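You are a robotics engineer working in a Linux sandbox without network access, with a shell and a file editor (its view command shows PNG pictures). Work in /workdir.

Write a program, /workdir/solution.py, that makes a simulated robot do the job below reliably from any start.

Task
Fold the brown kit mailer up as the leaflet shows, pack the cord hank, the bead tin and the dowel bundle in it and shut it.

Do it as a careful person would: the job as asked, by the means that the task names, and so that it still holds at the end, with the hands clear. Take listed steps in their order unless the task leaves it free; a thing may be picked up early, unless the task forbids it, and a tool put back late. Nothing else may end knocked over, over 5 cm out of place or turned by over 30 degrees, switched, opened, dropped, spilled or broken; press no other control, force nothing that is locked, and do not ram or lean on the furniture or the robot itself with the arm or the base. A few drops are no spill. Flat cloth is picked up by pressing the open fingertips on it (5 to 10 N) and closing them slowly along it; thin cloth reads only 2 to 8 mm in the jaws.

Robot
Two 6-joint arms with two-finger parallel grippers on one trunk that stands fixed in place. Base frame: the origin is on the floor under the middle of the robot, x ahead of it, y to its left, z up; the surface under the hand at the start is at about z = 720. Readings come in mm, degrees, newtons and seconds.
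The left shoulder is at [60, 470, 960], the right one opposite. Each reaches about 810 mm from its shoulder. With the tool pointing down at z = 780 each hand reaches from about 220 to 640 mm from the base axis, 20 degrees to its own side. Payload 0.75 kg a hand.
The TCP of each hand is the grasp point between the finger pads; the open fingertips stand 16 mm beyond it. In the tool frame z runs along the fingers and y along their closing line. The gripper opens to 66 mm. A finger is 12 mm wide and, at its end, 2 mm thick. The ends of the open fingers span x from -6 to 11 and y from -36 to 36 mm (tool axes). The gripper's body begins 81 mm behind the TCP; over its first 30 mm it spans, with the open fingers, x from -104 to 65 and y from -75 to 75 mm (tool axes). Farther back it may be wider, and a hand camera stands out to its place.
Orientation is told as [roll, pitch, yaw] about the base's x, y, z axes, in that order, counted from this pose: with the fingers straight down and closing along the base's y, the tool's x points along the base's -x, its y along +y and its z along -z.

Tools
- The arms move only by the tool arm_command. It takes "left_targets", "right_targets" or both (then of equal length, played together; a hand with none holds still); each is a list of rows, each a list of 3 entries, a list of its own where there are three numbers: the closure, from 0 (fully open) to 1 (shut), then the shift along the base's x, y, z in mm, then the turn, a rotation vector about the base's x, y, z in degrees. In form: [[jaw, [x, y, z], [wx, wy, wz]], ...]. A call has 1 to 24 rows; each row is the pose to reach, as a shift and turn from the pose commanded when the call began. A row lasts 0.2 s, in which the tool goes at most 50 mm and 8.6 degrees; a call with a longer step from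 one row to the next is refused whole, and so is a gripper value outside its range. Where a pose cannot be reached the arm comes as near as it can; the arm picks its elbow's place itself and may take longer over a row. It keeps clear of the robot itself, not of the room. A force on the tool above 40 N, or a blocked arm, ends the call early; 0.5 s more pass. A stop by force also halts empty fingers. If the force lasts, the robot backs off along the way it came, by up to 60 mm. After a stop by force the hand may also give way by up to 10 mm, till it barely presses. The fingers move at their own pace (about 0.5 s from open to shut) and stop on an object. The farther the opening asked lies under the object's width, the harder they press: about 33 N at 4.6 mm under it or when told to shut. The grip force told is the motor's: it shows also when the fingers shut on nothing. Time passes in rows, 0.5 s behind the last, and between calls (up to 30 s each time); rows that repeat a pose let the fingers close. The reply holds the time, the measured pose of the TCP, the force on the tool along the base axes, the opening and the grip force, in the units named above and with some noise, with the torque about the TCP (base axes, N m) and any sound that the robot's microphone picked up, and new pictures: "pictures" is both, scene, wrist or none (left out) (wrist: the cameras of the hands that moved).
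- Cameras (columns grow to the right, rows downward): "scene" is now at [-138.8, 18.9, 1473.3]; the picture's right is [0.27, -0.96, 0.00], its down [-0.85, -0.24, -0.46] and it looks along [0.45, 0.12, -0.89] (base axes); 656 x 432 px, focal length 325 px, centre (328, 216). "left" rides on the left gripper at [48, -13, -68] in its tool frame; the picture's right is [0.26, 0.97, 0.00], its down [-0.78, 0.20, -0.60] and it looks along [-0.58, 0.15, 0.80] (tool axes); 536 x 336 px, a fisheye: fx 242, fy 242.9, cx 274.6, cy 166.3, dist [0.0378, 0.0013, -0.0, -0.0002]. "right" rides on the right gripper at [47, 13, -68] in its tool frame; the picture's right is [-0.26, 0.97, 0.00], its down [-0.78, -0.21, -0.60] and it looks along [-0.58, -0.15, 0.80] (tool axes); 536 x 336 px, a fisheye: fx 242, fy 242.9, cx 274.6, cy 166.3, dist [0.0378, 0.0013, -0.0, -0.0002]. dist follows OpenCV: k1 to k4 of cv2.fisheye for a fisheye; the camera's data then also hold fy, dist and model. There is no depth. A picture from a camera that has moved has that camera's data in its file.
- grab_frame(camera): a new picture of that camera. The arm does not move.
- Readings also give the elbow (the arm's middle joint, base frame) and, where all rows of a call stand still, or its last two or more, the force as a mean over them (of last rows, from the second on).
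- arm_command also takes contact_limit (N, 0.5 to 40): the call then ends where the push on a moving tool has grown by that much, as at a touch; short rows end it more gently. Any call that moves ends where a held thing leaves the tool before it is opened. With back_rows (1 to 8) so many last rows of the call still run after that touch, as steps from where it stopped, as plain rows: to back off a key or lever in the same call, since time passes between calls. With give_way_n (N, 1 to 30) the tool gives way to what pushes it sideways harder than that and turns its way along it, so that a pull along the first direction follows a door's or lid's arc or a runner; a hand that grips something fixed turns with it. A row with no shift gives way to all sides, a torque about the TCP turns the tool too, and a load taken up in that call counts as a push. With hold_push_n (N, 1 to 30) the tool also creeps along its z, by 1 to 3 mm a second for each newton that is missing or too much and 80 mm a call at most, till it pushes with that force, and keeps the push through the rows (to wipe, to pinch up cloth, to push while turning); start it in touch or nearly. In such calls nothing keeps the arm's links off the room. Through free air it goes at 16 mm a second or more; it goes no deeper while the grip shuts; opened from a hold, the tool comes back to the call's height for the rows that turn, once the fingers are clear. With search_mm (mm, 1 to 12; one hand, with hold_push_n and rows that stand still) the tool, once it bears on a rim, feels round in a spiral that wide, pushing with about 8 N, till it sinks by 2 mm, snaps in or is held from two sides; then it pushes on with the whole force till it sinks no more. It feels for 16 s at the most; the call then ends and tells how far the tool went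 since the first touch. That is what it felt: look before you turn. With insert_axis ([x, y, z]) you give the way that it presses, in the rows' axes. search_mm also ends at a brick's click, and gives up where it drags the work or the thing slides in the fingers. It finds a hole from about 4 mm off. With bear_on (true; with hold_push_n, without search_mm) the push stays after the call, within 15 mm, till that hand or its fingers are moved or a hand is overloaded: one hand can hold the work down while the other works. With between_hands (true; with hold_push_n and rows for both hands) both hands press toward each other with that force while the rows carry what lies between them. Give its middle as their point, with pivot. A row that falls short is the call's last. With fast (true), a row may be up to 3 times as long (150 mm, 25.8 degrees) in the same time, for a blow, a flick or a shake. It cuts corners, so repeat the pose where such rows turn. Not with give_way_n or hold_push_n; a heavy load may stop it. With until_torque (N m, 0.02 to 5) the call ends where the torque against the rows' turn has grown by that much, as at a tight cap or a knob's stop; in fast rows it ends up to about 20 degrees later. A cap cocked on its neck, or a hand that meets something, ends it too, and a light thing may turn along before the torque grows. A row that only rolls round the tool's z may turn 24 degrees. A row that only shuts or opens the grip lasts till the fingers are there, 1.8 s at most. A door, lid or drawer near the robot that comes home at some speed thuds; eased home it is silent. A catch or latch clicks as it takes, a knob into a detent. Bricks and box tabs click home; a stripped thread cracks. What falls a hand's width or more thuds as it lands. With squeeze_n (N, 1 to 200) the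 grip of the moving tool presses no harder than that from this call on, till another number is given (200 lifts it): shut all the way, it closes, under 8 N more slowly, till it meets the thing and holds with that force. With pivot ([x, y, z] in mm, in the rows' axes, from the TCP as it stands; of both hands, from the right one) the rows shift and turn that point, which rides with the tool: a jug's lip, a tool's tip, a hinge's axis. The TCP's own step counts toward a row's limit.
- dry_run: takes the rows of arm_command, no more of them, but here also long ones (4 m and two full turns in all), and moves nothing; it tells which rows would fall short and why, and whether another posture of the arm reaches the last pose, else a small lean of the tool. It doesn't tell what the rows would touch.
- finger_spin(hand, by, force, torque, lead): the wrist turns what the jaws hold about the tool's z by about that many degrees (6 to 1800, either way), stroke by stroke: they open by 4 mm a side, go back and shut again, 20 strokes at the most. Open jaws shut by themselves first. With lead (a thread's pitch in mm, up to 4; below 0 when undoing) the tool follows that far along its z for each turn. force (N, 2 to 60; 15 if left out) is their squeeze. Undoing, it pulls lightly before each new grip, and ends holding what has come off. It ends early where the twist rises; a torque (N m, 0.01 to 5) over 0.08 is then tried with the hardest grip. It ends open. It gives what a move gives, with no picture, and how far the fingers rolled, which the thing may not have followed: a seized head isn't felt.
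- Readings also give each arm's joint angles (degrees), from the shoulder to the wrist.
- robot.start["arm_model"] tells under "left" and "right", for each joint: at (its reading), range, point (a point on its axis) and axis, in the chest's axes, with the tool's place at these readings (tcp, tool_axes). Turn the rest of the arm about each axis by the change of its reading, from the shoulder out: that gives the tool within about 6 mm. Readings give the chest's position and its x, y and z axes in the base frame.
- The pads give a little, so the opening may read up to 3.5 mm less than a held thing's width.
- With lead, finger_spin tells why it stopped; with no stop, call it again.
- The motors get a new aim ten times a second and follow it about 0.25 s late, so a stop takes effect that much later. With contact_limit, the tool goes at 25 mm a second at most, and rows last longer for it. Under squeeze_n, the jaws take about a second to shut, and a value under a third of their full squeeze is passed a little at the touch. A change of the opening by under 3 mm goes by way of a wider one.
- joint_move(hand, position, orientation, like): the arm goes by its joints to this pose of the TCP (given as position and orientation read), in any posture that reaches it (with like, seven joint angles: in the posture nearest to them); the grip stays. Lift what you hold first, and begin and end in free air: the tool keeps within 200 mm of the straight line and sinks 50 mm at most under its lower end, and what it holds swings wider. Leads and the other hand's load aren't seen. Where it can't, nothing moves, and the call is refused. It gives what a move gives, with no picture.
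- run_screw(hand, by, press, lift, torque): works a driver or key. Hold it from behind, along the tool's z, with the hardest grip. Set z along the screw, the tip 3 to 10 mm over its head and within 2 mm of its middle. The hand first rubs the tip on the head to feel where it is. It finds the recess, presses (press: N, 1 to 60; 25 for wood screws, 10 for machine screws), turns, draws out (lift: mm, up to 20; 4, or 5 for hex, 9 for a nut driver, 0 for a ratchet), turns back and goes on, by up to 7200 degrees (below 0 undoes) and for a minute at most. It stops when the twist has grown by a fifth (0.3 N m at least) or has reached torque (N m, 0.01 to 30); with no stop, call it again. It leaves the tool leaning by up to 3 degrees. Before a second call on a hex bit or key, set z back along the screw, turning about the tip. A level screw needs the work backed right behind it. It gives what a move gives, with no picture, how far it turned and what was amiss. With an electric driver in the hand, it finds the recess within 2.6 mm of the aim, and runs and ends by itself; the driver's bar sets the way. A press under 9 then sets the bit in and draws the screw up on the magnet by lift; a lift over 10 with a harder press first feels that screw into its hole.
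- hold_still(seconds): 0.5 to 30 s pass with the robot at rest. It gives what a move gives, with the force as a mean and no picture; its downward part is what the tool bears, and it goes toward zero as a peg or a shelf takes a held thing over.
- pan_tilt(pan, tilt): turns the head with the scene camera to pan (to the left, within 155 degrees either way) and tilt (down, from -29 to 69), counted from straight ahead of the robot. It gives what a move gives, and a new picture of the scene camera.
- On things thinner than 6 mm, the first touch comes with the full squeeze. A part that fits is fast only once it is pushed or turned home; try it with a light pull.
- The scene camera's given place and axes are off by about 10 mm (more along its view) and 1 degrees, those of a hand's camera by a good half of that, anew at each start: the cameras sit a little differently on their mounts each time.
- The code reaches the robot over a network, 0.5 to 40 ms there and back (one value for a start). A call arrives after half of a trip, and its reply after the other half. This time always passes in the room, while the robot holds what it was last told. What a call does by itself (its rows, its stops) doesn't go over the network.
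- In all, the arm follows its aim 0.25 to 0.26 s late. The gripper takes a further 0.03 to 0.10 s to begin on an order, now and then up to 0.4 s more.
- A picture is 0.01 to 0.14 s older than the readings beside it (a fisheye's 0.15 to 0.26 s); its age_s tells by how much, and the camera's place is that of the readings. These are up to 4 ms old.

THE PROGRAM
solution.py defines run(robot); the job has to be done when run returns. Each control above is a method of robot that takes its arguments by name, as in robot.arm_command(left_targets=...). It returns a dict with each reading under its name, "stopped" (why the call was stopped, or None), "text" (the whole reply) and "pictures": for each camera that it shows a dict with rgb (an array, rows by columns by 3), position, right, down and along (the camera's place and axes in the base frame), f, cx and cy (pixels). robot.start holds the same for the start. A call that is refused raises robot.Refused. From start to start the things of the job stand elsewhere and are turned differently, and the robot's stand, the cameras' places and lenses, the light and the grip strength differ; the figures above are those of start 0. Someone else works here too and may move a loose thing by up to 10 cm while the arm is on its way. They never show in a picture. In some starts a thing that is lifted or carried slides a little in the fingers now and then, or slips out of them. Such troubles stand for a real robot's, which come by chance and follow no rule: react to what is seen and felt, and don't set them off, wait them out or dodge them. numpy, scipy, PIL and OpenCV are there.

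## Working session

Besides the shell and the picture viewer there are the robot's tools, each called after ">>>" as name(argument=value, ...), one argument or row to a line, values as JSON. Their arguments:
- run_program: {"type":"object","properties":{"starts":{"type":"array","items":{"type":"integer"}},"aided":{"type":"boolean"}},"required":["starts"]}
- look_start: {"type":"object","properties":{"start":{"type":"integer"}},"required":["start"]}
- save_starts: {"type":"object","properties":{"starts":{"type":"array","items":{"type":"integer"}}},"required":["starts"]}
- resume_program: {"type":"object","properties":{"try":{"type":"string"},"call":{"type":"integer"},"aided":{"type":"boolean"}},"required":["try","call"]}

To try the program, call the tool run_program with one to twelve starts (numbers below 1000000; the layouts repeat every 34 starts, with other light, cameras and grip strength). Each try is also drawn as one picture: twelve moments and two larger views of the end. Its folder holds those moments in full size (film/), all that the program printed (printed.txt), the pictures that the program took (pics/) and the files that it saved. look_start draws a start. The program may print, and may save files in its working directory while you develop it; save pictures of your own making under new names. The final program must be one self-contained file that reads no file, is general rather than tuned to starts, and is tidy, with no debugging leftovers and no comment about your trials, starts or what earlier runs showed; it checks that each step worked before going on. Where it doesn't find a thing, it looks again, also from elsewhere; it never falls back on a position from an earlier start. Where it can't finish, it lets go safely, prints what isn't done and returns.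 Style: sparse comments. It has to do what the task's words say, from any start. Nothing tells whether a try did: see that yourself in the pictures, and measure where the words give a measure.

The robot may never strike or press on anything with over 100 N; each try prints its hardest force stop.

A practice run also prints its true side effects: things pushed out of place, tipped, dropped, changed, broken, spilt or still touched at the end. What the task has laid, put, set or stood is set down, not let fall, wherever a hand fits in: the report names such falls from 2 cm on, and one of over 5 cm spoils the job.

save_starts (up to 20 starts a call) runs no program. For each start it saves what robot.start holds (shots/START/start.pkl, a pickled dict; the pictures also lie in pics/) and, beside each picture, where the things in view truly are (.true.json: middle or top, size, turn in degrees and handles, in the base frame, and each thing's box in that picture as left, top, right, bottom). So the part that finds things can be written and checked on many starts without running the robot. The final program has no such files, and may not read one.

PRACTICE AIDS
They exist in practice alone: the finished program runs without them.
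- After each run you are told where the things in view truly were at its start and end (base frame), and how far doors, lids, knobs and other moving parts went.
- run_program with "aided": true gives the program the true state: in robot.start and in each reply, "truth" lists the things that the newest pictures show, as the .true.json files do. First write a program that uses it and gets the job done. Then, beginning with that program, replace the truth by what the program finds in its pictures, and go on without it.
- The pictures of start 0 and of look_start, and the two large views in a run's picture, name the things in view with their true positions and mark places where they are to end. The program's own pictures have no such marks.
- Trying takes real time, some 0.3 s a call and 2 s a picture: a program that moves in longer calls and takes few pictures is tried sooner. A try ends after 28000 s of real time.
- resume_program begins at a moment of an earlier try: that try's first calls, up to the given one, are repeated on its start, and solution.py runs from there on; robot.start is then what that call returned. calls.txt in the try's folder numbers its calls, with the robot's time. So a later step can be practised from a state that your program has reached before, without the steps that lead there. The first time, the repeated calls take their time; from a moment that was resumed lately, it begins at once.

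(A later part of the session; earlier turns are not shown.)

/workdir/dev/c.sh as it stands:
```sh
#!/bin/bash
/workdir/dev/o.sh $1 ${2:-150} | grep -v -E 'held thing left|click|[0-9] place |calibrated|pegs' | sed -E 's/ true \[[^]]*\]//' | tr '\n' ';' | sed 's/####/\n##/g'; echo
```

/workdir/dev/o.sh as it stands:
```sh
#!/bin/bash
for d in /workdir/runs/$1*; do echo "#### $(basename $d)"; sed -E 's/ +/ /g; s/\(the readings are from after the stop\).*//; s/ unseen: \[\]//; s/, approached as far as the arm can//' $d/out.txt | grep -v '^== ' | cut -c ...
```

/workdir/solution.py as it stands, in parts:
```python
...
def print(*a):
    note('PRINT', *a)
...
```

```bash
cd /workdir; diff <(sed -n '/def fold_wing/,/def shut/p' runs/079*/solution.py) <(sed -n '/def fold_wing/,/def shut/p' solution.py); diff <(sed -n '/def fold_flaps/,/def shut_lid/p' runs/079*/solution.py) <(sed -n '/def fold_flaps/,/def shut_lid/p' solution.py); cat dev/harness.py
```

```text
14c14
<         self.hands.wait(3)
---
>         self.hands.wait(8)
5,6c5,6
<             wing, tops = hand + ' wing', [157, 154, 151, 148]
<             self.ensure('fold the ' + wing, self.within(88, 110, wing), lambda: self.fold_wing(hand, tops.pop()), wing, 'back', 'lid')
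---
>             wing, tops = hand + ' wing', [160, 159, 158, 156]
>             self.improve('fold the ' + wing, wing, (83, 86), lambda: self.fold_wing(hand, tops.pop()), 'back', 'lid')


import pickle, base64, zlib, traceback, sys, time
np.set_printoptions(precision=1, suppress=True, linewidth=200)
def note(*a):
    with open('out.txt', 'a') as f: f.write(' '.join(map(str, a)) + '\n')
def panel_name(n):
    n = n.replace('brown kit mailer', '').strip()
    return n.replace('outer wall', 'outer').replace('wall top', 'top').replace('inner wall', 'inner').replace(' wall', '').replace(' flap', '').replace('lid wing', 'wing')
def short(n):
    return {'front':'F','back':'B','lid':'Lid','tuck':'Tk'}.get(n) or n.replace('left ','l').replace('right ','r').replace('front ear','FE').replace('back ear','BE').replace('outer','O').replace('top','T').replace('inner','I').replace('wing','W')
def print(*a):
    note('PRINT', *a)
class Spy:
    def __init__(s, robot):
        s._r, s.start, s.Refused, s.n, s.log, s.truth, s.J, s.clock = robot, robot.start, robot.Refused, 0, [], {}, None, 0
        s.see(robot.start)
    def see(s, r):
        for t in r.get('truth') or []: s.truth[t['name']] = dict(t, call=s.n)
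    def __getattr__(s, k):
        def call(**kw):
            r = getattr(s._r, k)(**kw); s.n += 1; s.see(r); s.clock = r.get('clock', s.clock)
            f, where = sys._getframe(1), []
            while f:
                if f.f_code.co_name not in ('send','move','go','call','run','<lambda>','<module>','<listcomp>','ensure','handle','wait','look','dev_run') and f.f_code.co_filename == sys._getframe(0).f_code.co_filename: where.append('%s:%d' % (f.f_code.co_name, f.f_lineno))
                f = f.f_back
            J, tips = s.J, {}
            if J and J.box and 'left_position' in r:
                for h in SIDE:
                    a = J.hands[h]; tips[h] = (J.box.local(a.pose(inverse(h, *read_pose(r, h)))[0]), J.box.local(a.pose(a.aim)[0]), np.array(r.get(h + '_mean force', r[h + '_contact_force'])) @ J.box.R, r[h + '_finger_gap'], h + '_targets' in kw)
            ex = [l for l in r['text'].split('\n') if not l.startswith(('left_','right_','chest','head','clock','right joints','left joints','stops so far','taken','picture'))]
            s.log.append(dict(n=s.n, k=k, where=where, tips=tips, ex=ex, truth={t['name']: t for t in r.get('truth') or []}, clock=s.clock, box=J.box.values() if J and J.box else None,
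                              joints={h: dict(q=inverse(h, *read_pose(r, h)), aim=a.aim.copy(), lead=a.lead.copy(), push=a.push.copy(), drift=a.drift.copy(), moved=h + '_targets' in kw, rows=len(kw.get(h + '_targets', ()))) for h, a in J.hands.arms.items()} if J and 'left_position' in r else None))
            if ex and any(ex): note('   !!', s.n, where[:3], ex)
            return r
        return call
def pack_view(v):
    d = {k: x for k, x in v.__dict__.items() if k not in ('rgb', 'red', 'brown', 'arm', 'data', 'tones', 'colours', 'hidden') and not k.startswith('_')}
    d['arm'] = dict(v.arm.__dict__) if v.arm else None
    d['data'] = dict(v.data, rgb=cv2.imencode('.png', np.asarray(v.data['rgb'], np.uint8))[1])
    return d
class Dev(Job):
    shift, stage = np.zeros(3), 0
    def true_box(s):
        t = s.robot.truth.get('brown kit mailer')
        return None if t is None else vec(t['centre'][0], t['centre'][1], t['yaw'] + 90) + s.shift
    def true_angles(s, since=6):
        return {panel_name(n): t['now'] for n, t in s.robot.truth.items() if 'now' in t and 'mailer' in n and t['call'] >= s.robot.n - since}
    def true_place(s, name):
        t = s.robot.truth.get(name)
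        return None if t is None else vec(t['centre'][0], t['centre'][1], t['yaw']) + s.shift
    def record(s, kind, views, **more):
        pickle.dump(dict(views=[pack_view(v) for v in views], truth=s.robot.truth, n=s.robot.n, shift=s.shift, box=s.box.values(), angles=dict(s.angles),
                         places={k: p.values() for k, p in s.places.items()}, hands={h: dict(s.hands[h].__dict__) for h in SIDE}, scene_pose=s.scene_pose, **more),
                    open('%s_%03d.pkl' % (kind, s.robot.n), 'wb'))
    def calibrate(s):
        Job.calibrate(s)
        s.shift = np.zeros(3)
        if s.true_box() is not None: s.shift = s.box.values() - s.true_box()
        note('calibrated', s.box.values(), 'shift', s.shift)
    def fit(s, views, changed):
        s.record('box', views, changed=changed)
        true = s.true_angles()
        t0 = time.process_time(); box, angles = Job.fit(s, views, changed); t0 = time.process_time() - t0
        err = box.values() - s.true_box() if s.robot.truth else np.zeros(3)
        note('%3d seen' % s.robot.n, np.round(box.values()), 'err %s' % err if np.abs(err * (1, 1, 2)).max() > 4 else '', 's%.2f' % s.share,
             ' '.join('%s=%.0f%s' % (short(k), a, '(%.0f)' % true[k] if k in true else '') for k, a in angles.items() if k in changed or abs(a - true.get(k, a)) > 9))
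        return box, angles
    def observe(s, *changed):
        views = Job.observe(s, *changed)
        s.checkpoint()
        if s.robot.n > CALLS: raise SystemExit('call cap')
        return views
    def search(s, names, views):
        views = Job.search(s, names, views); s.record('survey', views)
        note('%3d search' % s.robot.n, len(views), *['%s %.2f %s' % (n[:4], find_thing(views, n, *WORK_AREA)[0], np.round(s.places[n].values() - (0 if s.true_place(n) is None else s.true_place(n)))) for n in names])
        return views
    def locate(s, name, views):
        s.record('thing', views, name=name); Job.locate(s, name, views)
        note('%3d locate' % s.robot.n, name, np.round(s.places[name].values()), s.true_place(name))
    def checkpoint(s):
        s.robot.saved[s.robot.n] = zlib.compress(pickle.dumps(freeze({k: v for k, v in s.__dict__.items() if k not in ('robot', 'hands')}) | {'arms': {h: s.hands[h].__dict__ for h in SIDE}, 'TRUTH': s.robot.truth}))
        pickle.dump(s.robot.saved, open('cps.pkl', 'wb'))
def freeze(o):
    if isinstance(o, Frame): return ('FRAME', o.values())
    if isinstance(o, dict): return {k: freeze(v) for k, v in o.items()}
    if isinstance(o, tuple): return tuple(freeze(v) for v in o)
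    return o
def thaw(o):
    if isinstance(o, tuple) and len(o) == 2 and isinstance(o[0], str) and o[0] == 'FRAME': return Frame(*o[1])
    if isinstance(o, dict): return {k: thaw(v) for k, v in o.items()}
    if isinstance(o, tuple): return tuple(thaw(v) for v in o)
    return o
def run(robot):
    if RESUME: robot.start['pictures'] = {h: dict(position=[0,0,0], right=[1,0,0], down=[0,1,0], along=[0,0,1]) for h in SIDE}
    spy = Spy(robot); spy.saved = {}; J = spy.J = Dev(spy); t0 = time.time()
    if RESUME:
        spy.n, st = min([(n, pickle.loads(zlib.decompress(base64.b64decode(b)))) for n, b in RESUME], key=lambda c: sum(np.abs(c[1]['arms'][h]['q'] - J.hands[h].q).sum() for h in SIDE))
        for h in SIDE: J.hands[h].__dict__.update(st['arms'][h])
        spy.truth = dict(st.pop('TRUTH'), **spy.truth); del st['arms']; J.__dict__.update(thaw(st))
    try:
        if 'main' in globals(): main(J)
        else:
            for J.stage in range(J.stage, min(LAST + 1, len(Job.STEPS))):
                note('== %s  call %d clock %.0f real %.0f' % (Job.STEPS[J.stage][0], spy.n, spy.clock, time.time() - t0))
                Job.STEPS[J.stage][1](J)
                if J.stage == 0: J.stage = 1; J.checkpoint()
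            note('== END call %d clock %.0f real %.0f' % (spy.n, spy.clock, time.time() - t0))
    except (Trouble, SystemExit) as t: note('GAVE UP', t)
    except Exception: note('CRASH', ' / '.join(l.strip() for l in traceback.format_exc().split('\n')[-8:] if '~~' not in l))
    pickle.dump(spy.log, open('log.pkl', 'wb'))
```

```bash
cd /workdir; for r in 077 078; do dev/c.sh $r | python3 -c "
import sys,re
for l in sys.stdin:
    i=l.find('Tk=')
    print(l[:16], l[max(0,i-40):][:700] if i>0 else l[-200:])
"; done; diff <(sed -n '/def fold_wing/,/def shut/p' runs/078_start9/solution.py) <(sed -n '/def fold_wing/,/def shut/p' solution.py)
```

```text
 

## 077_start0; 4 lBE=86 lO=52 lT=53 lI=64;487 B=85 Lid=0 Tk=76;499 B=91 Lid=1 lW=5;511 B=91 Lid=1 lW=6;523 B=91 Lid=1 lW=5;PRINT fold the left wing: a place is out of the left hand's reach;533 B=91 Lid=1 lW=5;GAVE UP could not fold the left wing;

## 077_start15;  263 rFE=91 rO=52 rT=33 rI=76;287 rO=52 rT=34 rI=77;311 rO=52 rT=34 rI=77;335 rO=52 rT=35 rI=77;359 rO=52 rT=35 rI=77;384 rO=53 rT=35 rI=77;408 rO=53 rT=35 rI=77;GAVE UP could not roll the right wall;

## 077_start23;  BE=85 rO=52 rT=53 rI=63;455 B=86 Lid=-1 Tk=76 rFE=89;467 B=86 Lid=-1 lW=94;479 B=85 Lid=-1 lT=95 lI=85 rW=88;491 B=85 Lid=-1 rW=95; !! 505 ['shut:1200', 'close:1474', 'shut_lid:1475'] ['stopped in row 2 (left hand): the force on the tool passed its limit at 40 N ;PRINT shut the lid: stopped in row 2 (left hand): the force on the tool passed its limit at 40 N ;509 B=91 Lid=10 Tk=76 rFE=86 rBE=88 rT=43 rI=77;PRINT shut the lid: a place is out of the left hand's reach;513 Lid=10 Tk=76;PRINT shut the lid: a place is out of the left hand's reach;517 Lid=10 Tk=76;PRINT shut the lid: a place is out of the left hand's reach;521 Lid=10 Tk=76;GAVE UP could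 not shut the lid;

## 077_start30;   rI=57;270 rO=52 rT=34 rI=75;294 rO=52 rT=35 rI=75;317 rO=52 rT=36 rI=75;340 rO=52 rT=36 rI=75;363 rO=52 rT=36 rI=75;386 rO=52 rT=36 rI=75;409 rO=52 rT=36 rI=75;GAVE UP could not roll the right wall;

## 077_start32;  8 rW=42 unseen: ['Lid'];103 B=0 Lid=8 rW=44 unseen: ['Lid'];116 B=0 Lid=8 rW=44 unseen: ['Lid'];129 B=0 Lid=8 rW=45 unseen: ['Lid'];142 B=0 Lid=8 rW=46 unseen: ['Lid'];GAVE UP could not lift the lid;

## 077_start4;PR  lT=88 lI=91;404;417;430;444 B=84 Lid=0 Tk=76;457 B=91 Lid=2 lW=5;469 B=91 Lid=-1 lW=88;481 B=90 Lid=-1 lW=97;PRINT fold the right wing: a place is out of the left hand's reach;485 B=90 Lid=-1 rW=-2 unseen: ['B'];PRINT fold the right wing: a place is out of the left hand's reach;489 B=90 Lid=-1 rW=-2 unseen: ['B'];PRINT fold the right wing: a place is out of the left hand's reach;493 B=90 Lid=-1 rW=-2 unseen: ['B'];PRINT fold the right wing: a place is out of the left hand's reach;497 B=90 Lid=-1 rW=-2 unseen: ['B'];GAVE UP could not fold the right wing;


 

## 078_start15;   lT=89 lI=90;345;358;372;390 B=85 Lid=1 Tk=77 rT=92 rI=87;404 B=90 Lid=-3 lW=-1 unseen: ['B'];418 B=90 Lid=-2 lW=3 unseen: ['B'];432 B=85 Lid=-3 lW=5;447 B=90 Lid=-6 lW=-2 unseen: ['B'];GAVE UP could not fold the left wing;

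## 078_start23;   lT=89 lI=91;383;397;410;429 B=86 Lid=1 Tk=77 rT=95 rI=86;443 B=86 Lid=-1 lW=-1;457 B=90 Lid=-4 lW=-1 unseen: ['B'];471 B=86 Lid=-3 lW=-1;485 B=86 Lid=-5 lW=-3;GAVE UP could not fold the left wing;

## 078_start30;   lT=89 lI=91;344;357;372;392 B=86 Lid=0 Tk=77 rT=92 rI=87;406 B=86 Lid=-1 lW=92 rT=95;421 B=86 Lid=-1 rW=-2;436 B=86 Lid=-1 rW=-2;452 B=86 Lid=-1 rW=-2;467 B=85 Lid=-6 rW=-2;GAVE UP could not fold the right wing;

## 078_start32;   lT=88 lI=91;361;374;387;404 B=85 Lid=1 Tk=76 rT=91 rI=88;418 B=85 Lid=-3 lW=-1;432 B=90 Lid=-4 lW=-1 unseen: ['B'];446 B=90 Lid=-2 lW=-1 unseen: ['B'];460 B=90 Lid=-1 lW=-1 unseen: ['B'];GAVE UP could not fold the left wing;

## 078_start4; 4 90 lI=89;335;348;362;373;392 B=85 Lid=1 Tk=76;406 B=85 Lid=-1 lW=-1;420 B=85 Lid=-4 lW=-2;434 B=85 Lid=-4 lW=-2;448 B=85 Lid=-6 lW=-2;GAVE UP could not fold the left wing;

## 078_start9; 4  lT=89 lI=90;329;341;355;373 B=85 Lid=1 Tk=77 rT=92 rI=87;387 B=90 Lid=-3 lW=-1 unseen: ['B'];401 B=85 Lid=-3 lW=1;416 B=85 Lid=-4 lW=-2;430 B=90 Lid=-6 lW=-2 unseen: ['B'];GAVE UP could not fold the left wing;

4c4
<         def pushed(e, force=2., reach=39., gap=2.):
---
>         def pushed(e, force=2., reach=35., gap=2.):
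6c6
<             at = flip * (p + R @ (flip * (164, 82 + reach, -gap)))
---
>             at = flip * (p + R @ (flip * (166, 82 + reach, -gap)))
11,12c11,12
<         self.steady(OTHER[hand], pushed(0, 0, 120, 25) if not start else pushed(start, 0, 39, 70))
<         self.hands.reach(hand, pushed(start, 0, 39, 22))
---
>         self.steady(OTHER[hand], pushed(0, 0, 120, 25) if not start else pushed(start, 0, 35, 70))
>         self.hands.reach(hand, pushed(start, 0, 35, 24))
14c14
<         self.hands.wait(3)
---
>         self.hands.wait(8)
17c17
<         self.let_go()
---
>         self.unpin()
```

```bash
cd /workdir; for s in 2 3 5 6 8 12; do python3 dev/lg.py 081_start$s 300 600 'lW|B|Lid' | grep -A0 'fold_wing' | head -5 | cut -c1-170; echo; done; ls runs/081_start10/film; tail -30 runs/081_start10/printed.txt | cut -c1-300
```

```text
481 fold_wing:1518 L(86 117 112.3)e(-3 0 1)f(-7 5 5)g0 box 394 -37 722 -1/0 lW=-1
482 fold_wing:1518 L(89 117 111.5)e(0 -1 -0)f(-9 5 4)g0 box 394 -37 722 -1/0 lW=-1
483 fold_wing:1519 L(59 55 115.3)e(8 3 2)f(-7 6 4)g0 box 381 -32 725 7/2 lW=4 Lid=3
484 fold_wing:1520 L(61 54 115.0)e(9 3 1)f(-6 4 3)g0 R(-18 -89 60.8)e(-5 1 -2)f(1 -1 22)g0 box 380 -32 723 7/1 B=90 lW=4 Lid=3
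485 fold_wing:1521 L(45 153 111.9)e(3 2 -2)f(7 -4 -7)g0 box 380 -32 723 7/1 lW=4 Lid=3

375 fold_wing:1518 L(85 114 112.1)e(-3 -3 0)f(-6 4 4)g0 box 383 -2 721 1/0 lW=-1 Lid=1
376 fold_wing:1518 L(89 117 111.4)e(0 0 -1)f(-8 3 5)g0 box 383 -2 721 1/0 lW=-1
377 fold_wing:1519 L(59 56 115.7)e(8 5 2)f(-6 5 3)g0 box 372 1 722 6/0 B=91 lW=3 Lid=2
378 fold_wing:1520 L(59 56 115.2)e(8 5 1)f(-4 3 3)g0 R(-15 -89 61.4)e(-2 2 -2)f(0 -3 26)g0 box 372 1 721 6/0 B=91 lW=3 Lid=2
379 fold_wing:1521 L(44 153 115.8)e(2 2 2)f(8 -3 -6)g0 box 367 3 722 9/0 B=91 lW=3 Lid=2

394 fold_wing:1518 L(85 116 112.6)e(-2 -1 1)f(-6 3 4)g0 box 399 26 721 2/0 lW=-1
395 fold_wing:1519 L(56 56 114.4)e(6 4 1)f(-6 4 5)g0 box 387 29 725 8/2 lW=1 Lid=2
396 fold_wing:1520 L(56 55 114.2)e(7 3 0)f(-5 3 3)g0 R(-16 -89 60.6)e(-3 1 -2)f(3 0 23)g0 box 386 29 723 8/1 lW=1 Lid=2
397 fold_wing:1521 L(41 152 112.9)e(0 1 -1)f(7 -3 -8)g0 box 380 31 722 12/0 lW=1 Lid=2
--

408 fold_wing:1518 L(88 116 111.7)e(-1 -1 -0)f(-7 4 4)g0 box 380 -39 721 2/0 lW=-1
409 fold_wing:1519 L(59 57 114.5)e(8 6 1)f(-6 6 4)g0 box 369 -36 724 9/1 lW=2 Lid=2
410 fold_wing:1520 L(60 56 114.2)e(9 5 1)f(-5 4 3)g0 R(-17 -89 60.5)e(-4 1 -2)f(4 1 22)g0 box 369 -36 722 9/1 lW=2 Lid=2
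411 fold_wing:1521 L(44 153 114.7)e(2 1 1)f(7 -5 -7)g0 box 363 -35 723 11/1 lW=2 Lid=2
--

453 fold_wing:1518 L(88 115 110.9)e(-3 -3 0)f(-7 4 4)g0 box 394 -11 721 2/0 lW=-1
454 fold_wing:1518 L(92 118 110.2)e(2 1 -0)f(-8 3 4)g0 box 394 -11 721 2/0 lW=-1
455 fold_wing:1519 L(59 57 114.7)e(6 5 1)f(-6 5 3)g0 box 381 -7 725 9/2 lW=3 Lid=2
456 fold_wing:1520 L(60 56 114.4)e(7 5 0)f(-6 4 3)g0 R(-17 -90 59.9)e(-4 1 -3)f(2 -0 21)g0 box 381 -8 722 9/1 B=91 lW=3 Lid=2
457 fold_wing:1521 L(46 154 114.2)e(2 2 0)f(7 -4 -7)g0 box 378 -7 722 10/1 lW=3 Lid=2

389 fold_wing:1518 L(87 117 111.5)e(-1 -0 -0)f(-8 5 4)g0 box 401 15 722 4/0 lW=-1
390 fold_wing:1519 L(57 56 115.3)e(7 5 1)f(-7 5 4)g0 box 388 18 725 10/2 lW=3 Lid=2
391 fold_wing:1520 L(58 56 115.6)e(8 4 2)f(-6 4 3)g0 R(-17 -88 61.6)e(-4 2 -1)f(3 0 24)g0 box 388 18 723 10/1 lW=3 Lid=2
392 fold_wing:1521 L(43 152 113.5)e(2 0 -0)f(8 -4 -8)g0 box 385 19 723 12/1 lW=3 Lid=2
--

00_0s.png
01_43s.png
02_84s.png
03_171s.png
04_270s.png
05_393s.png
06_544s.png
07_643s.png
08_703s.png
09_863s.png
10_991s.png
11_1050s.png
```

```bash
cd /workdir; for s in 078_start9 078_start30 078_start4 077_start23 077_start4; do echo $s; python3 dev/lg.py $s 300 600 'lW|rW|B|Lid' | grep 'fold_wing' | head -9 | cut -c1-170; done; grep -n "SLOTS_IN_BOX" src/*.py | head -3
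```

```text
078_start9
379 fold_wing:1208 L(84 119 109.8)e(-1 -2 0)f(-6 2 4)g0 box 393 20 725 0/2 lW=-1 rW=-2
380 fold_wing:1209 L(47 53 112.7)e(4 2 0)f(-9 5 4)g0 box 393 20 725 0/3 lW=-9 Lid=-3
381 fold_wing:1210 L(48 53 112.7)e(4 2 0)f(-7 4 3)g0 R(-12 -92 44.8)e(-0 -3 -0)f(-0 -1 27)g9 box 394 20 726 -1/3 lW=-8 Lid=-3
382 fold_wing:1211 L(45 153 112.3)e(3 2 -0)f(6 -3 -7)g0 box 394 20 725 -1/3 lW=-1 rW=-2
393 fold_wing:1208 L(79 120 109.7)e(-1 -1 -1)f(-6 3 4)g0 box 394 21 724 0/2 B=85 lW=-1 rW=-2
394 fold_wing:1209 L(44 54 113.1)e(5 4 1)f(-7 4 4)g0 box 394 21 725 0/2 lW=-5 Lid=-3
395 fold_wing:1210 L(45 53 113.2)e(5 4 1)f(-6 4 4)g0 R(-13 -93 43.5)e(-1 -3 -2)f(1 1 27)g9 box 394 21 725 -1/2 lW=-4 Lid=-3
396 fold_wing:1211 L(39 153 113.2)e(3 1 1)f(7 -3 -6)g0 box 394 21 725 -1/2 rW=-2
407 fold_wing:1208 L(88 118 108.4)e(-1 -3 1)f(-7 2 5)g0 box 395 23 724 -1/2 B=85 rW=-2
078_start30
398 fold_wing:1208 L(84 120 110.4)e(-1 -1 1)f(-7 3 4)g0 box 405 22 724 2/1 B=86 lW=-1 rW=-1
399 fold_wing:1209 L(45 52 111.1)e(1 1 -2)f(-9 5 5)g0 box 404 23 726 3/3 lW=162 Lid=-4 rW=-1
400 fold_wing:1210 L(46 52 110.9)e(2 1 -2)f(-8 5 4)g0 R(-12 -90 43.9)e(0 -1 -1)f(2 2 29)g9 box 405 22 726 2/3 lW=160 Lid=-4 rW=-1
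401 fold_wing:1211 L(44 151 112.4)e(2 0 -0)f(8 -3 -7)g0 box 405 22 726 2/3 B=86 lW=92 rW=-1
412 fold_wing:1208 R(83 -120 109.4)e(-3 1 0)f(-9 -4 5)g0 box 406 24 726 2/3 B=86 lW=91 rW=-1
413 fold_wing:1208 R(87 -121 107.9)e(1 0 -1)f(-9 -3 4)g0 box 406 24 726 2/3 B=86 lW=91 rW=-1
414 fold_wing:1209 R(47 -54 112.6)e(3 -3 -1)f(-9 -6 4)g0 box 406 24 726 2/3 lW=91 Lid=-3 rW=-14
415 fold_wing:1210 L(-12 93 44.1)e(-0 3 -1)f(1 -1 24)g9 R(48 -53 112.9)e(3 -2 -0)f(-9 -5 4)g0 box 407 25 726 3/3 lW=91 Lid=-3 rW=-12
416 fold_wing:1211 R(44 -153 112.3)e(2 -2 -1)f(9 3 -7)g0 box 407 25 725 3/2 B=86 lW=91 rW=-2
078_start4
398 fold_wing:1208 L(84 121 110.5)e(-1 -0 1)f(-8 3 3)g0 box 397 -1 726 2/3 B=85 lW=-1 rW=-3
399 fold_wing:1209 L(47 53 112.4)e(4 2 -0)f(-8 5 3)g0 box 397 -1 726 2/3 lW=-8 Lid=-2 rW=-3
400 fold_wing:1210 L(47 52 112.8)e(4 1 0)f(-6 4 3)g0 R(-12 -93 43.0)e(0 -3 -2)f(5 5 25)g9 box 398 -1 726 1/3 lW=-6 Lid=-2 rW=-3
401 fold_wing:1211 L(44 151 112.4)e(3 0 0)f(9 -4 -7)g0 box 398 -1 726 1/3 B=85 lW=-1 rW=-3
412 fold_wing:1208 L(87 120 108.3)e(-1 -1 -0)f(-7 4 4)g0 box 398 -1 724 1/2 B=85 lW=-1 rW=-3
413 fold_wing:1209 L(51 53 114.1)e(3 3 1)f(-9 6 4)g0 box 398 -1 726 1/3 lW=-12 Lid=-4
414 fold_wing:1210 L(52 51 114.4)e(4 2 1)f(-8 5 4)g0 R(-12 -92 42.5)e(-0 -2 -2)f(1 0 24)g9 box 399 -2 725 1/3 lW=-10 Lid=-4
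415 fold_wing:1211 L(48 152 113.8)e(5 1 1)f(9 -4 -7)g0 box 399 -2 725 1/2 B=85 lW=-2 rW=-3
426 fold_wing:1208 L(88 120 107.5)e(-1 -1 0)f(-8 3 4)g0 box 400 0 725 1/2 B=85 lW=-2 rW=-3
077_start23
460 fold_wing:1169 L(84 120 109.5)e(-1 -1 0)f(-6 3 5)g0 box 387 18 721 1/0 B=86 lW=-2 Lid=-1 rW=-2
461 fold_wing:1170 L(44 52 113.3)e(1 1 0)f(-9 4 3)g0 box 384 18 722 2/0 lW=165 Lid=-5 rW=-2
462 fold_wing:1171 L(45 51 113.5)e(2 1 1)f(-8 5 4)g0 R(1 -87 61.9)e(-1 1 1)f(-0 -2 20)g0 box 384 18 721 2/0 lW=165 Lid=-5 rW=-2
463 fold_wing:1172 L(44 153 113.4)e(3 1 1)f(7 -3 -7)g0 box 384 18 721 2/0 B=86 lW=94 Lid=-1 rW=-2
472 fold_wing:1169 R(84 -120 109.5)e(-2 1 0)f(-7 -3 4)g1 box 384 18 723 2/1 B=86 lW=94 Lid=-1 rW=-2
473 fold_wing:1170 R(45 -51 113.4)e(1 -1 0)f(-9 -5 4)g1 box 384 18 722 2/1 lW=94 Lid=-4 rW=154
474 fold_wing:1171 L(2 89 61.5)e(0 0 1)f(-2 1 17)g0 R(46 -51 113.5)e(2 -0 0)f(-9 -5 4)g1 box 385 18 722 2/0 lW=94 Lid=-4 rW=154
475 fold_wing:1172 R(44 -153 113.3)e(3 -1 0)f(8 2 -8)g1 box 385 18 722 2/0 B=85 lW=94 rW=88
484 fold_wing:1169 R(26 -107 114.2)e(-1 0 -1)f(-7 -4 4)g0 box 384 20 723 2/1 lW=94 rW=88
077_start4
450 fold_wing:1169 L(88 119 107.1)e(-1 -2 -1)f(-9 4 4)g0 box 393 -5 721 -1/0 B=84 lW=-1 rW=-2
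451 fold_wing:1170 L(50 54 115.3)e(4 3 2)f(-8 6 3)g0 box 381 -6 722 6/0 lW=5 Lid=2 rW=-2
452 fold_wing:1171 L(51 53 115.0)e(4 3 2)f(-8 5 4)g0 R(-0 -86 58.8)e(-2 2 -2)f(1 0 15)g0 box 381 -6 722 6/0 lW=5 Lid=2 rW=-2
453 fold_wing:1172 L(46 153 113.7)e(2 2 1)f(8 -4 -8)g0 box 380 -6 722 6/0 B=91 lW=5 Lid=2 rW=-2
462 fold_wing:1169 L(74 122 112.1)e(1 1 -0)f(-6 5 4)g0 box 380 -8 721 7/0 B=91 lW=5 Lid=1 rW=-2
463 fold_wing:1170 L(33 50 110.9)e(-0 1 1)f(-8 6 3)g0 box 380 -8 722 7/0 lW=155 Lid=-4 rW=-2
464 fold_wing:1171 L(34 50 111.0)e(1 0 1)f(-7 6 3)g0 R(0 -87 59.5)e(-2 2 -1)f(1 -0 19)g0 box 380 -8 721 7/0 lW=155 Lid=-4 rW=-2
465 fold_wing:1172 L(30 151 112.0)e(1 -0 2)f(6 -4 -8)g0 box 380 -8 721 7/0 B=91 lW=88 Lid=-1 rW=-2
474 fold_wing:1169 L(15 106 111.7)e(-1 -1 -0)f(-5 5 4)g0 box 380 -8 721 7/0 lW=88 Lid=-1 rW=-2
src/f_pack.py:9:SLOTS_IN_BOX = {'bead tin': ((23, -45), (0, 180), rx(-12)), 'cord hank': ((23, 23), (90, -90), ry(-28)),
src/f_pack.py:124:        arm, obstacles, (at, yaws, tilt) = self.hands[hand], self.obstacles(hand), SLOTS_IN_BOX[name]
src/g_job.py:119:        for name in SLOTS_IN_BOX:
```

```bash
cd /workdir; cat src/f_pack.py; cat dev/model.py | head -80; cat mk.py
```

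```text
# ---------------------------------------------------------------- packing

WORK_AREA = (215, -520), (690, 520)
LOOKOUTS = [(430, 380, 240, 90), (500, 270, 230, 180), (430, 220, 240, 90), (340, 270, 260, 0)]  # x, y, height, roll
GRIP_HEIGHT = 11.
# Where a thing goes in the box, its turn there, and how the hand tilts to get by the lid and the walls.
SLOTS_IN_BOX = {'bead tin': ((23, -45), (0, 180), rx(-12)), 'cord hank': ((23, 23), (90, -90), ry(-28)),
                'dowel bundle': ((-17, 0), (90, -90), ry(-4))}


def footprint(name, place, rim=0.):
    half = np.array(SIZES[name][:2]) / 2 + rim
    points = np.unique(block((0, -half[0], half[0], -half[1], half[1]), (0, -half[0], half[0], -half[1], half[1]), 8), axis=0)
    return place(points[np.hypot(*points[:, :2].T) < half[0] + 1] if name == 'bead tin' else points)


def grip_on(centre, R, jaw=0., back=0.):
    return Way(centre + (6 - back) * R[:, 2], R, jaw)


class Packer(Folder):
    def look_about(self, x, y, z, roll):
        goals = {h: Way(vec(x, y * SIDE[h], TABLE + z), attitude(SIDE[h], roll=roll), 66) for h in SIDE}
        return self.views(goals) + [self.look_down()]

    def search(self, names, views):
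        """Looks from one place after another till the things show clearly."""
        for lookout, needed in zip(LOOKOUTS, (.72, .66, .6, .5)):
            views = views + self.look_about(*lookout)
            found = {name: find_thing(views, name, *WORK_AREA) for name in names}
            score, name = min((score, name) for name, (score, _) in found.items())
            if score > needed:
                self.places.update({name: place for name, (_, place) in found.items()})
                return views
        raise Trouble('the %s is not to be seen' % name)

    def survey(self):
        clutter = find_clutter(self.search(SIZES, self.look_about(*LOOKOUTS[-1])), *WORK_AREA)
        things = np.vstack([footprint(name, place) for name, place in self.places.items()])
        self.clutter = clutter[cKDTree(things).query(clutter)[0] > 20]
        self.far = max(self.far, things[:, 0].max())

    def locate(self, name, views):
        """Finds a thing in the box, else near where it was, else anywhere."""
        for at, reach, needed in ((self.box.origin, (50, 85), .55), (self.places[name].origin, (130, 130), .7)):
            score, place = find_thing(views, name, at[:2] - reach, at[:2] + reach)
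            if score > needed:
                self.places[name] = place
                return
        self.search([name], views)

    def grips(self, hand, name, tilts):
        """Ways to take a thing, the best first: (worth, tilt along it, its turn, tool axes)."""
        arm, place, found = self.hands[hand], self.places[name], []
        centre, jaw, obstacles = place(0, 0, GRIP_HEIGHT), min(66, SIZES[name][1] + 24), self.obstacles(hand)
        near = [footprint(n, p) + 14 * UP for n, p in self.places.items() if n != name]
        near = cKDTree(np.vstack(near + [np.zeros((1, 3))]))
        for yaw in range(0, 360, 20) if name == 'bead tin' else (place.yaw, place.yaw + 180):
            for along in tilts:
                for across in (0, 8, -8, 16, -16):
                    R = rz(yaw) @ rx(across) @ ry(along) @ DOWN
                    ways = [grip_on(centre + abs(sin(across)) * jaw / 3 * UP, R, jaw, back) for back in (0, 45, 100)]
                    margin = min(arm.margin(w.p, w.R) for w in ways)
                    if margin > 2:
                        room = min(self.room(ways, obstacles, -20), 3 * near.query(hand_points(ways[0]))[0].min() - 9)
                        found.append((min(margin, 9) + min(room, 14) - .7 * abs(across), along, yaw, ways[0]))
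                        break
        return sorted(found, key=lambda g: -g[0])

    def take(self, hand, name, plan):
        """plan gives the grip and what goes with it. It is made anew where the thing is not as last seen."""
        for _ in range(4):
            was, (way, rest) = self.places[name], plan()
            hover = shifted(way, way.R @ (20, 0, -100), 66)
            if self.hands[hand].margin(hover.p, hover.R) < 2:
                hover = shifted(way, -100 * way.R[:, 2], 66)
            self.locate(name, self.views({hand: hover}))
            now = self.places[name]
            twist = 0 if name == 'bead tin' else wrap(now.yaw - was.yaw, 180)
            if np.linalg.norm(now.origin - was.origin) < 14 and abs(twist) < 12:
                break
        else:
            raise Trouble('the %s does not stay in its place' % name)
        way = Way(now.origin + rz(twist) @ (way.p - was.origin), rz(twist) @ way.R, way.jaw)
        self.travel({hand: shifted(way, -70 * way.R[:, 2])})
        self.hands.reach(hand, shifted(way, -32 * way.R[:, 2]))
        self.hands.go(hand, way, step=14, free=.6)
        self.hands.go(hand, way._replace(jaw=0), rest=4, squeeze_n=20)
        self.check_grip(hand, name)
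        self.hands.carrying, self.taken = name, (hand, name, way._replace(jaw=0))
        self.hands.go(hand, shifted(way, 42 * UP, 0), step=20)
        return rest

    def check_grip(self, hand, name):
        if not -9 < self.hands[hand].gap - SIZES[name][1] < 6:
            raise Trouble('the %s is not in the fingers' % name)

    def put(self, hand, name, way, above):
        self.travel({hand: shifted(way, above)})
        self.hands.reach(hand, shifted(way, above * .8))
        self.check_grip(hand, name)
        self.hands.go(hand, way, step=16, free=.6)
        self.check_grip(hand, name)
        self.hands.carrying = None
        jaw = self.hands[hand].gap + 8
        self.hands.go(hand, way._replace(jaw=jaw), rest=2)
        self.hands.go(hand, shifted(way, above, jaw), step=25)

    def put_back(self):
        """What is still in the fingers goes back to where it lay."""
        if self.hands.carrying:
            hand, name, way = self.taken
            with suppress(Trouble, self.robot.Refused):
                self.check_grip(hand, name)
                self.put(hand, name, way, 42 * UP)

    def hand_for(self, name):
        return 'left' if self.places[name].y > 0 else 'right'

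    def pack(self, name):
        hand = self.hand_for(name)
        arm, obstacles, (at, yaws, tilt) = self.hands[hand], self.obstacles(hand), SLOTS_IN_BOX[name]
        width, height = SIZES[name][1:]
        centre = self.box(*at, CARD + GRIP_HEIGHT + 1 + np.hypot(*tilt[:2, 2]) * (width - height / 2) / 2)
        ends = []
        for along in range(-32, 33, 4):
            for yaw in yaws:
                R = tilt @ rz(yaw) @ ry(along) @ DOWN
                way = grip_on(centre, self.box.R @ R, width + 7)
                above = self.box.R @ vec(80 * R[0, 2] / R[2, 2] - 6, 0, 80)
                ways = [shifted(way, above * f) for f in (0, .3, .6, 1)]
                margin = min(arm.margin(w.p, w.R) for w in ways)
                if margin > 3:
                    points = np.vstack([hand_points(w) for w in ways])
                    clear = obstacles.query(points[points[:, 2] > TABLE + 25], distance_upper_bound=30)[0].min()
                    ends.append((min(margin, 9) + 2 * min(clear, 9) - .1 * abs(along), along, way._replace(jaw=0), above))

        def plan():
            options = [(worth + value - .02 * np.abs(arm.joints(*grip[:2]) - arm.joints(*way[:2])).max(), grip, (way, above))
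                       for worth, along, _, grip in self.grips(hand, name, {end[1] for end in ends})
                       for value, same, way, above in ends if same == along]
            if not options:
                raise Trouble('the %s is out of reach' % name)
            return max(options, key=lambda option: option[0])[1:]

        self.put(hand, name, *self.take(hand, name, plan))
        self.places[name] = Frame(*centre[:2], self.box.yaw + yaws[0])
        self.locate(name, self.observe())

    def park(self, name, busy):
        """Sets a thing down where the work does not need the table. busy: points that have to stay free."""
        hand = self.hand_for(name)
        arm = self.hands[hand]

        def plan():
            place = self.places[name]
            others = [footprint(n, p, 10) for n, p in self.places.items() if n != name]
            free = cKDTree(np.vstack([busy, self.clutter] + others))
            spots = []
            for x in np.arange(270, 570, 10.):
                for y in np.arange(170, 430, 10.) * SIDE[hand]:
                    for yaw in (0, 45, 90, 135) if name != 'bead tin' else (0,):
                        points = footprint(name, Frame(x, y, yaw))
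                        room = min(free.query(points)[0].min(), self.far + 8 - points[:, 0].max(), points[:, 0].min() - 245)
                        stretch = np.linalg.norm((shoulder(hand) - (x, y, 0))[:2])
                        spots.append((min(room, 16) - .01 * np.hypot(x - place.x, y - place.y) - .1 * max(0, stretch - 530), x, y, yaw))
            grips = self.grips(hand, name, range(-32, 33, 8))
            for _, along, grip_yaw, grip in sorted(grips, key=lambda g: .1 * abs(g[1]) - g[0])[:12]:
                for _, x, y, yaw in sorted(spots, reverse=True)[:6]:
                    turns = [yaw, yaw + 180] if name != 'bead tin' else [grip_yaw + t for t in (0, 30, -30, 60, -60)]
                    for to in sorted(turns, key=lambda t: abs(wrap(t - grip_yaw))):
                        swing = rz(to - grip_yaw)
                        way = Way(vec(x, y, TABLE + .5) + swing @ (grip.p - place.origin), swing @ grip.R, 0)
                        if min(arm.margin(way.p + z * UP, way.R) for z in (0, 45)) > 4:
                            return grip, (way, Frame(x, y, yaw))
            raise Trouble('the %s cannot be moved out of the way' % name)

        way, place = self.take(hand, name, plan)
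        self.put(hand, name, way, 42 * UP)
        self.places[name] = place
import glob, pickle
exec(''.join(open(f).read() for f in sorted(glob.glob('/workdir/src/*.py'))))
from scipy.spatial import cKDTree, ConvexHull
np.set_printoptions(precision=1, suppress=True, linewidth=200)
def note(*a): print(*a)
def loft(secs):
    "secs: (z,x0,x1,y0,y1)"
    return np.array([(x,y,z) for z,x0,x1,y0,y1 in secs for x in (x0,x1) for y in (y0,y1)],float)
def parts(hand,gap):
    g=gap/2; out={}
    for s,n in ((1,'f+'),(-1,'f-')):
        out[n]=loft([(15.6,-1.2,8.3,s*(g-.4),s*(g+1.1)),(-30,-17,19,s*(g+3.6),s*(g+17.3))])
        out['r'+n[1]]=loft([(-30,-17,19,s*(g+3.6),s*(g+17.3)),(-55,-24,31,s*(g+4),s*(g+26)),(-81,-24,25,s*(g+4),s*(g+28))])
    c=-13*SIDE[hand]
    out['rail']=loft([(-81,-30,22,-75,75),(-111,-30,22,-75,75)])
    out['house']=loft([(-95,-104,0,-26,26),(-142,-104,0,-26,26)])
    out['cam']=loft([(-64,40,66,c-17,c+17),(-95,20,66,c-17,c+17)])
    out['wrist']=loft([(-111,-36,36,-36,36),(-235,-36,36,-36,36)])
    return out
_c={}
def surface(V,d=4.):
    h=ConvexHull(V); P=[]
    for a,b,c in V[h.simplices]:
        n=int(max(np.linalg.norm(b-a),np.linalg.norm(c-a),np.linalg.norm(c-b))/d)+1
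        i,j=np.meshgrid(np.arange(n+1),np.arange(n+1)); k=i+j<=n
        P.append(a+np.outer(i[k]/n,b-a)+np.outer(j[k]/n,c-a))
    P=np.vstack(P); _,u=np.unique(np.round(P/(d*.7)),axis=0,return_index=True)
    return np.vstack([P[u],V])
def cloud(hand,w):
    k=(hand,int(round(w.jaw or 0)))
    if k not in _c: _c[k]={n:surface(V,2.5 if n[0]=='f' else 5.) for n,V in parts(hand,k[1]).items()}
    return {n:w.p+(P-TIP)@w.R.T for n,P in _c[k].items()}
def to_panel(P,name,place):
    p,R=place; L=(P-p)@R; poly=PANELS[name][3][:,:2]
    d=np.full(len(P),1e9); ins=np.ones(len(P),bool); e0,e1=poly[1]-poly[0],poly[2]-poly[1]; sg=np.sign(e0[0]*e1[1]-e0[1]*e1[0])
    for a,b in zip(poly,np.roll(poly,-1,0)):
        t=b-a; u=np.clip((L[:,:2]-a)@t/(t@t),0,1); d=np.minimum(d,np.linalg.norm(L[:,:2]-a-u[:,None]*t,axis=1))
        ins&=sg*(t[0]*(L[:,1]-a[1])-t[1]*(L[:,0]-a[0]))>=0
    d[ins]=0
    return np.hypot(d,np.maximum(np.abs(L[:,2]-1.4)-1.4,0))
class FakeArm(Arm):
    def __init__(s,n): s.name,s.side,s.offset=n,SIDE[n],np.zeros(6)
class FakeJob(Job):
    def __init__(s,box): s.box=box; s.hands={h:FakeArm(h) for h in SIDE}
def check(J,ways,angles={},lim=10,tag=''):
    "ways: hand->Way (base frame)"
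    pl=folded(angles); C={h:cloud(h,w) for h,w in ways.items()}; s=tag
    for h,w in ways.items():
        s+=' |%s m%.0f'%(h[0],J.hands[h].margin(w.p,w.R))
        for n,P in C[h].items():
            L=J.box.local(P)
            if n[0]!='f' and L[:,2].min()<lim+10: s+=' %s/table %.0f'%(n,L[:,2].min())
            deck=np.hypot(np.maximum(P[:,0]-150,0),np.maximum(P[:,2]-895,0)).min()
            if deck<25: s+=' %s/deck %.0f'%(n,deck)
            for k in PANELS:
                if abs(pl[k][1][2,2]-1)<1e-6 and abs(pl[k][0][2])<1e-6: continue
                d=to_panel(L,k,pl[k]).min()
                if d<lim: s+=' %s/%s %.0f'%(n,k.replace('left ','l').replace('right ','r').replace(' ',''),d)
    if len(C)==2:
        A,B=(np.vstack(list(c.values())) for c in C.values()); s+=' |hh %.0f'%cKDTree(A).query(B)[0].min()
    print(s)
def draw(J,ways,angles={},size=330,k=.62,extra=()):
    pl=folded(angles); faces=[]
    for n,(p,R) in pl.items(): faces.append((p+PANELS[n][3]@R.T,(110,160,200)))
    for h,w in ways.items():
        for n,V in parts(h,w.jaw or 0).items():
            V=J.box.local(w.p+(V-TIP)@w.R.T)
            for t in ConvexHull(V).simplices: faces.append((V[t],(200,120,90) if h=='left' else (90,110,210)))
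    ims=[]
    for r,u,o in (((0,-1,0),(0,0,1),.85),((1,0,0),(0,0,1),.85),((0,-1,0),(1,0,0),.58)):
        r,u=vec(*r),vec(*u); f=np.cross(u,r); im=np.full((size,size,3),255,np.uint8)
        for V,c in sorted(faces,key=lambda a:-(a[0]@f).mean()):
            px=np.int32(np.c_[size/2+k*V@r,size*o-k*V@u]*16); n=unit(np.cross(V[1]-V[0],V[2]-V[0])+1e-9)
            cv2.fillPoly(im,[px],[int(x*(.6+.4*abs(n@unit(f+.4*r-.6*u)))) for x in c],cv2.LINE_AA,4)
            if c[2]==200: cv2.polylines(im,[px],True,(20,60,90),1,cv2.LINE_AA,4)
        ims.append(im)
    return np.hstack(ims)
def gaps(J,h,w,angles,skip=()):
    "smallest clearance and what it is between; skip: (part prefix, panel substring)"
    pl=folded(angles); best=(99,'')
#!/usr/bin/env python3
"mk.py final | mk.py [see=bi] [last=7] [exp=x1] [from=063:120]"
import sys,glob,base64,pickle,py_compile
s=''.join(open(f).read() for f in sorted(glob.glob('/workdir/src/*.py')))
if sys.argv[1:]!=['final']:
    o=dict(a.split('=') for a in sys.argv[1:]); r=None
    for one in o['from'].split(',') if 'from' in o else []:
        run,call=one.split(':'); d=sorted(glob.glob('/workdir/runs/%s*'%run),key=len)[0]; cps=pickle.load(open(d+'/cps.pkl','rb'))
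        if int(call) not in cps: sys.exit('checkpoints: %s'%sorted(cps))
        r=(r or [])+[(int(call),base64.b64encode(cps[int(call)]).decode())]
    s+=open('/workdir/dev/harness.py').read()+'RESUME=%r\nSEEING=%r\nLAST=%s\nCALLS=%s\n'%(r,o.get('see',''),o.get('last',9),o.get('calls',700))
    if 'exp' in o: s+=open('/workdir/dev/%s.py'%o['exp']).read()
open('/workdir/solution.py','w').write(s); py_compile.compile('/workdir/solution.py',doraise=True)
```

```bash
cd /workdir; sed -n '80,140p' dev/model.py; cat dev/dry.py | head -70; cat tmp/ed.py
```

```text
    pl=folded(angles); best=(99,'')
    for n,P in cloud(h,w).items():
        L=J.box.local(P[::2])
        if n[0]!='f': best=min(best,(L[:,2].min()-3,n+'/table'))
        for k in PANELS:
            if abs(pl[k][1][2,2]-1)<1e-6 and abs(pl[k][0][2])<1e-6: continue
            if any(n.startswith(a) and b in k for a,b in skip): continue
            c=pl[k][0]+pl[k][1]@PANELS[k][3].mean(0)
            if np.linalg.norm(L-c,axis=1).min()>130: continue
            best=min(best,(to_panel(L,k,pl[k]).min(),n+'/'+k))
    return best
def rank(J,h,make,options,skip=(),top=6,other=None):
    "make(option) -> list of (Way, angles)"
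    res=[]; T=cKDTree(np.vstack(list(cloud(OTHER[h],other).values()))) if other else None
    for o in options:
        seq=make(*o); q=np.array([J.hands[h].joints(w.p,w.R) for w,_ in seq])
        m=min((q-JOINT_LOW).min(),(JOINT_HIGH-q).min())
        if m<4 or (len(q)>1 and np.abs(np.diff(q,axis=0)).max()>100): continue
        g=min(gaps(J,h,w,a,skip)+(i,) for i,(w,a) in enumerate(seq))
        if T: g=min(g,min((T.query(np.vstack(list(cloud(h,w).values())))[0].min()-8,'hand',i) for i,(w,a) in enumerate(seq)))
        res.append((round(g[0],1),round(m),o,g[1:]))
    for r in sorted(res,reverse=True)[:top]: print('  ',r)
# offline pass over layouts: ideal arms, no contact; reports reach problems and clearances
import sys,pickle,glob,json,time,traceback
exec(''.join(open(f).read() for f in sorted(glob.glob('/workdir/src/*.py'))))
np.set_printoptions(precision=1,suppress=True,linewidth=200)
class Fake:
    Refused=KeyError
    def __init__(s,st): s.start=st; s.r=dict(st); s.clock=0; s.n=0; s.out=[]; s.stuck={}
    def arm_command(s,**kw):
        J=s.J; f=sys._getframe(1); names=[]
        while f: names.append(f.f_code.co_name); loc=f.f_locals if f.f_code.co_name in('take','put') else locals().get('loc'); f=f.f_back
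        for h in SIDE:
            a=J.hands[h]; p,R=forward(h,a.aim); s.r[h+'_position']=p; s.r[h+'_orientation']=Rotation.from_matrix(R@DOWN).as_euler('xyz',degrees=True)
            if h+'_targets' in kw:
                g=66*(1-kw[h+'_targets'][-1][0]); n=len(kw[h+'_targets'])
                if g<.5: g=SIZES[loc['name']][1] if loc else 8.4 if 'latch' in names or 'steady' in names else 2.8
                s.r[h+'_finger_gap']=g
        s.clock+=.5+.2*n; s.n+=1; who=[x for x in names if x not in('send','move','go','reach','lift','travel','views','hold')][0]
        P=[hand_points(J.hands[h].here()) for h in SIDE]; d=cKDTree(P[0]).query(P[1],distance_upper_bound=40)[0].min()
        if d<18: s.out.append('%s hands %.0f'%(who,d))
        for h,p in zip(SIDE,P):
            d=np.hypot(np.maximum(p[:,0]-168,0),np.maximum(p[:,2]-880,0)).min()
            if d<8: s.out.append('%s %s deck %.0f'%(who,h,d))
        return dict(s.r,stopped=None,text='heard: click, click' if 'latch' in names and s.r['left_finger_gap']==8.4 or s.r['right_finger_gap']==8.4 else '',pictures={h:None for h in SIDE})
    def hold_still(s,seconds): s.clock+=seconds; return dict(s.r,stopped=None,text='')
class Dry(Job):
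    def views(s,goals): s.travel(goals); return []
    def look_down(s): return None
    def fit(s,views,changed): return s.box,s.angles
    def locate(s,name,views): pass
    def route(s,hand,goal,others):
        path=Job.route(s,hand,goal,others); ob=s.obstacles(hand,*others); load=SIZES.get(s.hands.carrying) if s.hands[hand].jaw<1 else None
        r=[s.room([w],ob,15,load) for w in [s.hands[hand].here()]+path]
        if min(r)<min(7,r[0]-1.5,r[-1]-1.5): s.robot.out.append('route %s %s %.0f (%.0f %.0f)'%(sys._getframe(3).f_code.co_name,hand,min(r),r[0],r[-1]))
        return path
    def pry(s,hand,x,crease,length,top,force):
        s.hands.go(hand,s.pry_start(hand,x,crease+length),*[s.pose(hand,(x,crease+length*cos(a),length*sin(a)),6,jaw=56,finger=OUT) for a in (0,top)])
    def withdraw(s): raise RuntimeError(traceback.format_exc()[-700:])
    def park(s,name,busy):
        was=s.places[name].values(); Job.park(s,name,busy); s.robot.out.append('park %s %s>%s'%(name[:4],np.int32(was),np.int32(s.places[name].values())))
    def put(s,hand,name,way,above):
        Job.put(s,hand,name,way,above)
        if VERB: print('   put',name,s.box.local(way.p),s.box.R.T@way.R[:,2],s.box.R.T@way.R[:,0])
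VERB='-v' in sys.argv
for k in [int(a) for a in sys.argv[1:] if a.isdigit()] or range(34):
    st=pickle.load(open(f'/workdir/shots/{k}/start.pkl','rb')); T={}
    for f in glob.glob(f'/workdir/shots/{k}/pics/*.true.json'):
        d=json.load(open(f))
        for t in (d if isinstance(d,list) else d.get('things',d)): T[t['name']]=t
    r=Fake(st); J=r.J=Dry(r); m=T['brown kit mailer']; J.box=Frame(*m['centre'][:2],m['yaw']+90); t0=time.time()
    J.places={n:Frame(*T[n]['centre'][:2],T[n]['yaw']) for n in SIZES}
    J.clutter=np.array([(327,600,TABLE)]+[(*t['centre'][:2],TABLE) for n,t in T.items() if 'peg' in n])
    J.far=max(580,J.box(np.c_[OUTLINE,OUTLINE[:,0]*0])[:,0].max(),max(footprint(n,p)[:,0].max() for n,p in J.places.items()))
    J.calibrate=lambda:(J.press_card(J.box),J.leave_card(),[])[2]; J.survey=lambda v:None
    try:
        J.hands.move({h:[Way(vec(330,330*SIDE[h],950),DOWN,66)] for h in SIDE})
        for what,step in Job.STEPS: step(J)
    except Exception as e: r.out.append('FAIL %s: %s'%(what,e if isinstance(e,(RuntimeError,Trouble)) else traceback.format_exc()[-600:]))
    print(k,'%d calls %.0f s cpu %.0f:'%(r.n,r.clock,time.time()-t0),'; '.join(dict.fromkeys(r.out)),flush=True)
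def sub(f,a,b,n=1):
    f='/workdir/'+(f if '/' in f else 'src/'+[x for x in __import__('os').listdir('/workdir/src') if x.startswith(f)][0])
    s=open(f).read(); assert s.count(a)==n,(f,a,s.count(a)); open(f,'w').write(s.replace(a,b))
def between(f,a,b,new):
    f='/workdir/'+(f if '/' in f else 'src/'+[x for x in __import__('os').listdir('/workdir/src') if x.startswith(f)][0])
    s=open(f).read(); i=s.index(a); j=s.index(b,i) if b else len(s); open(f,'w').write(s[:i]+new+s[j:])
```

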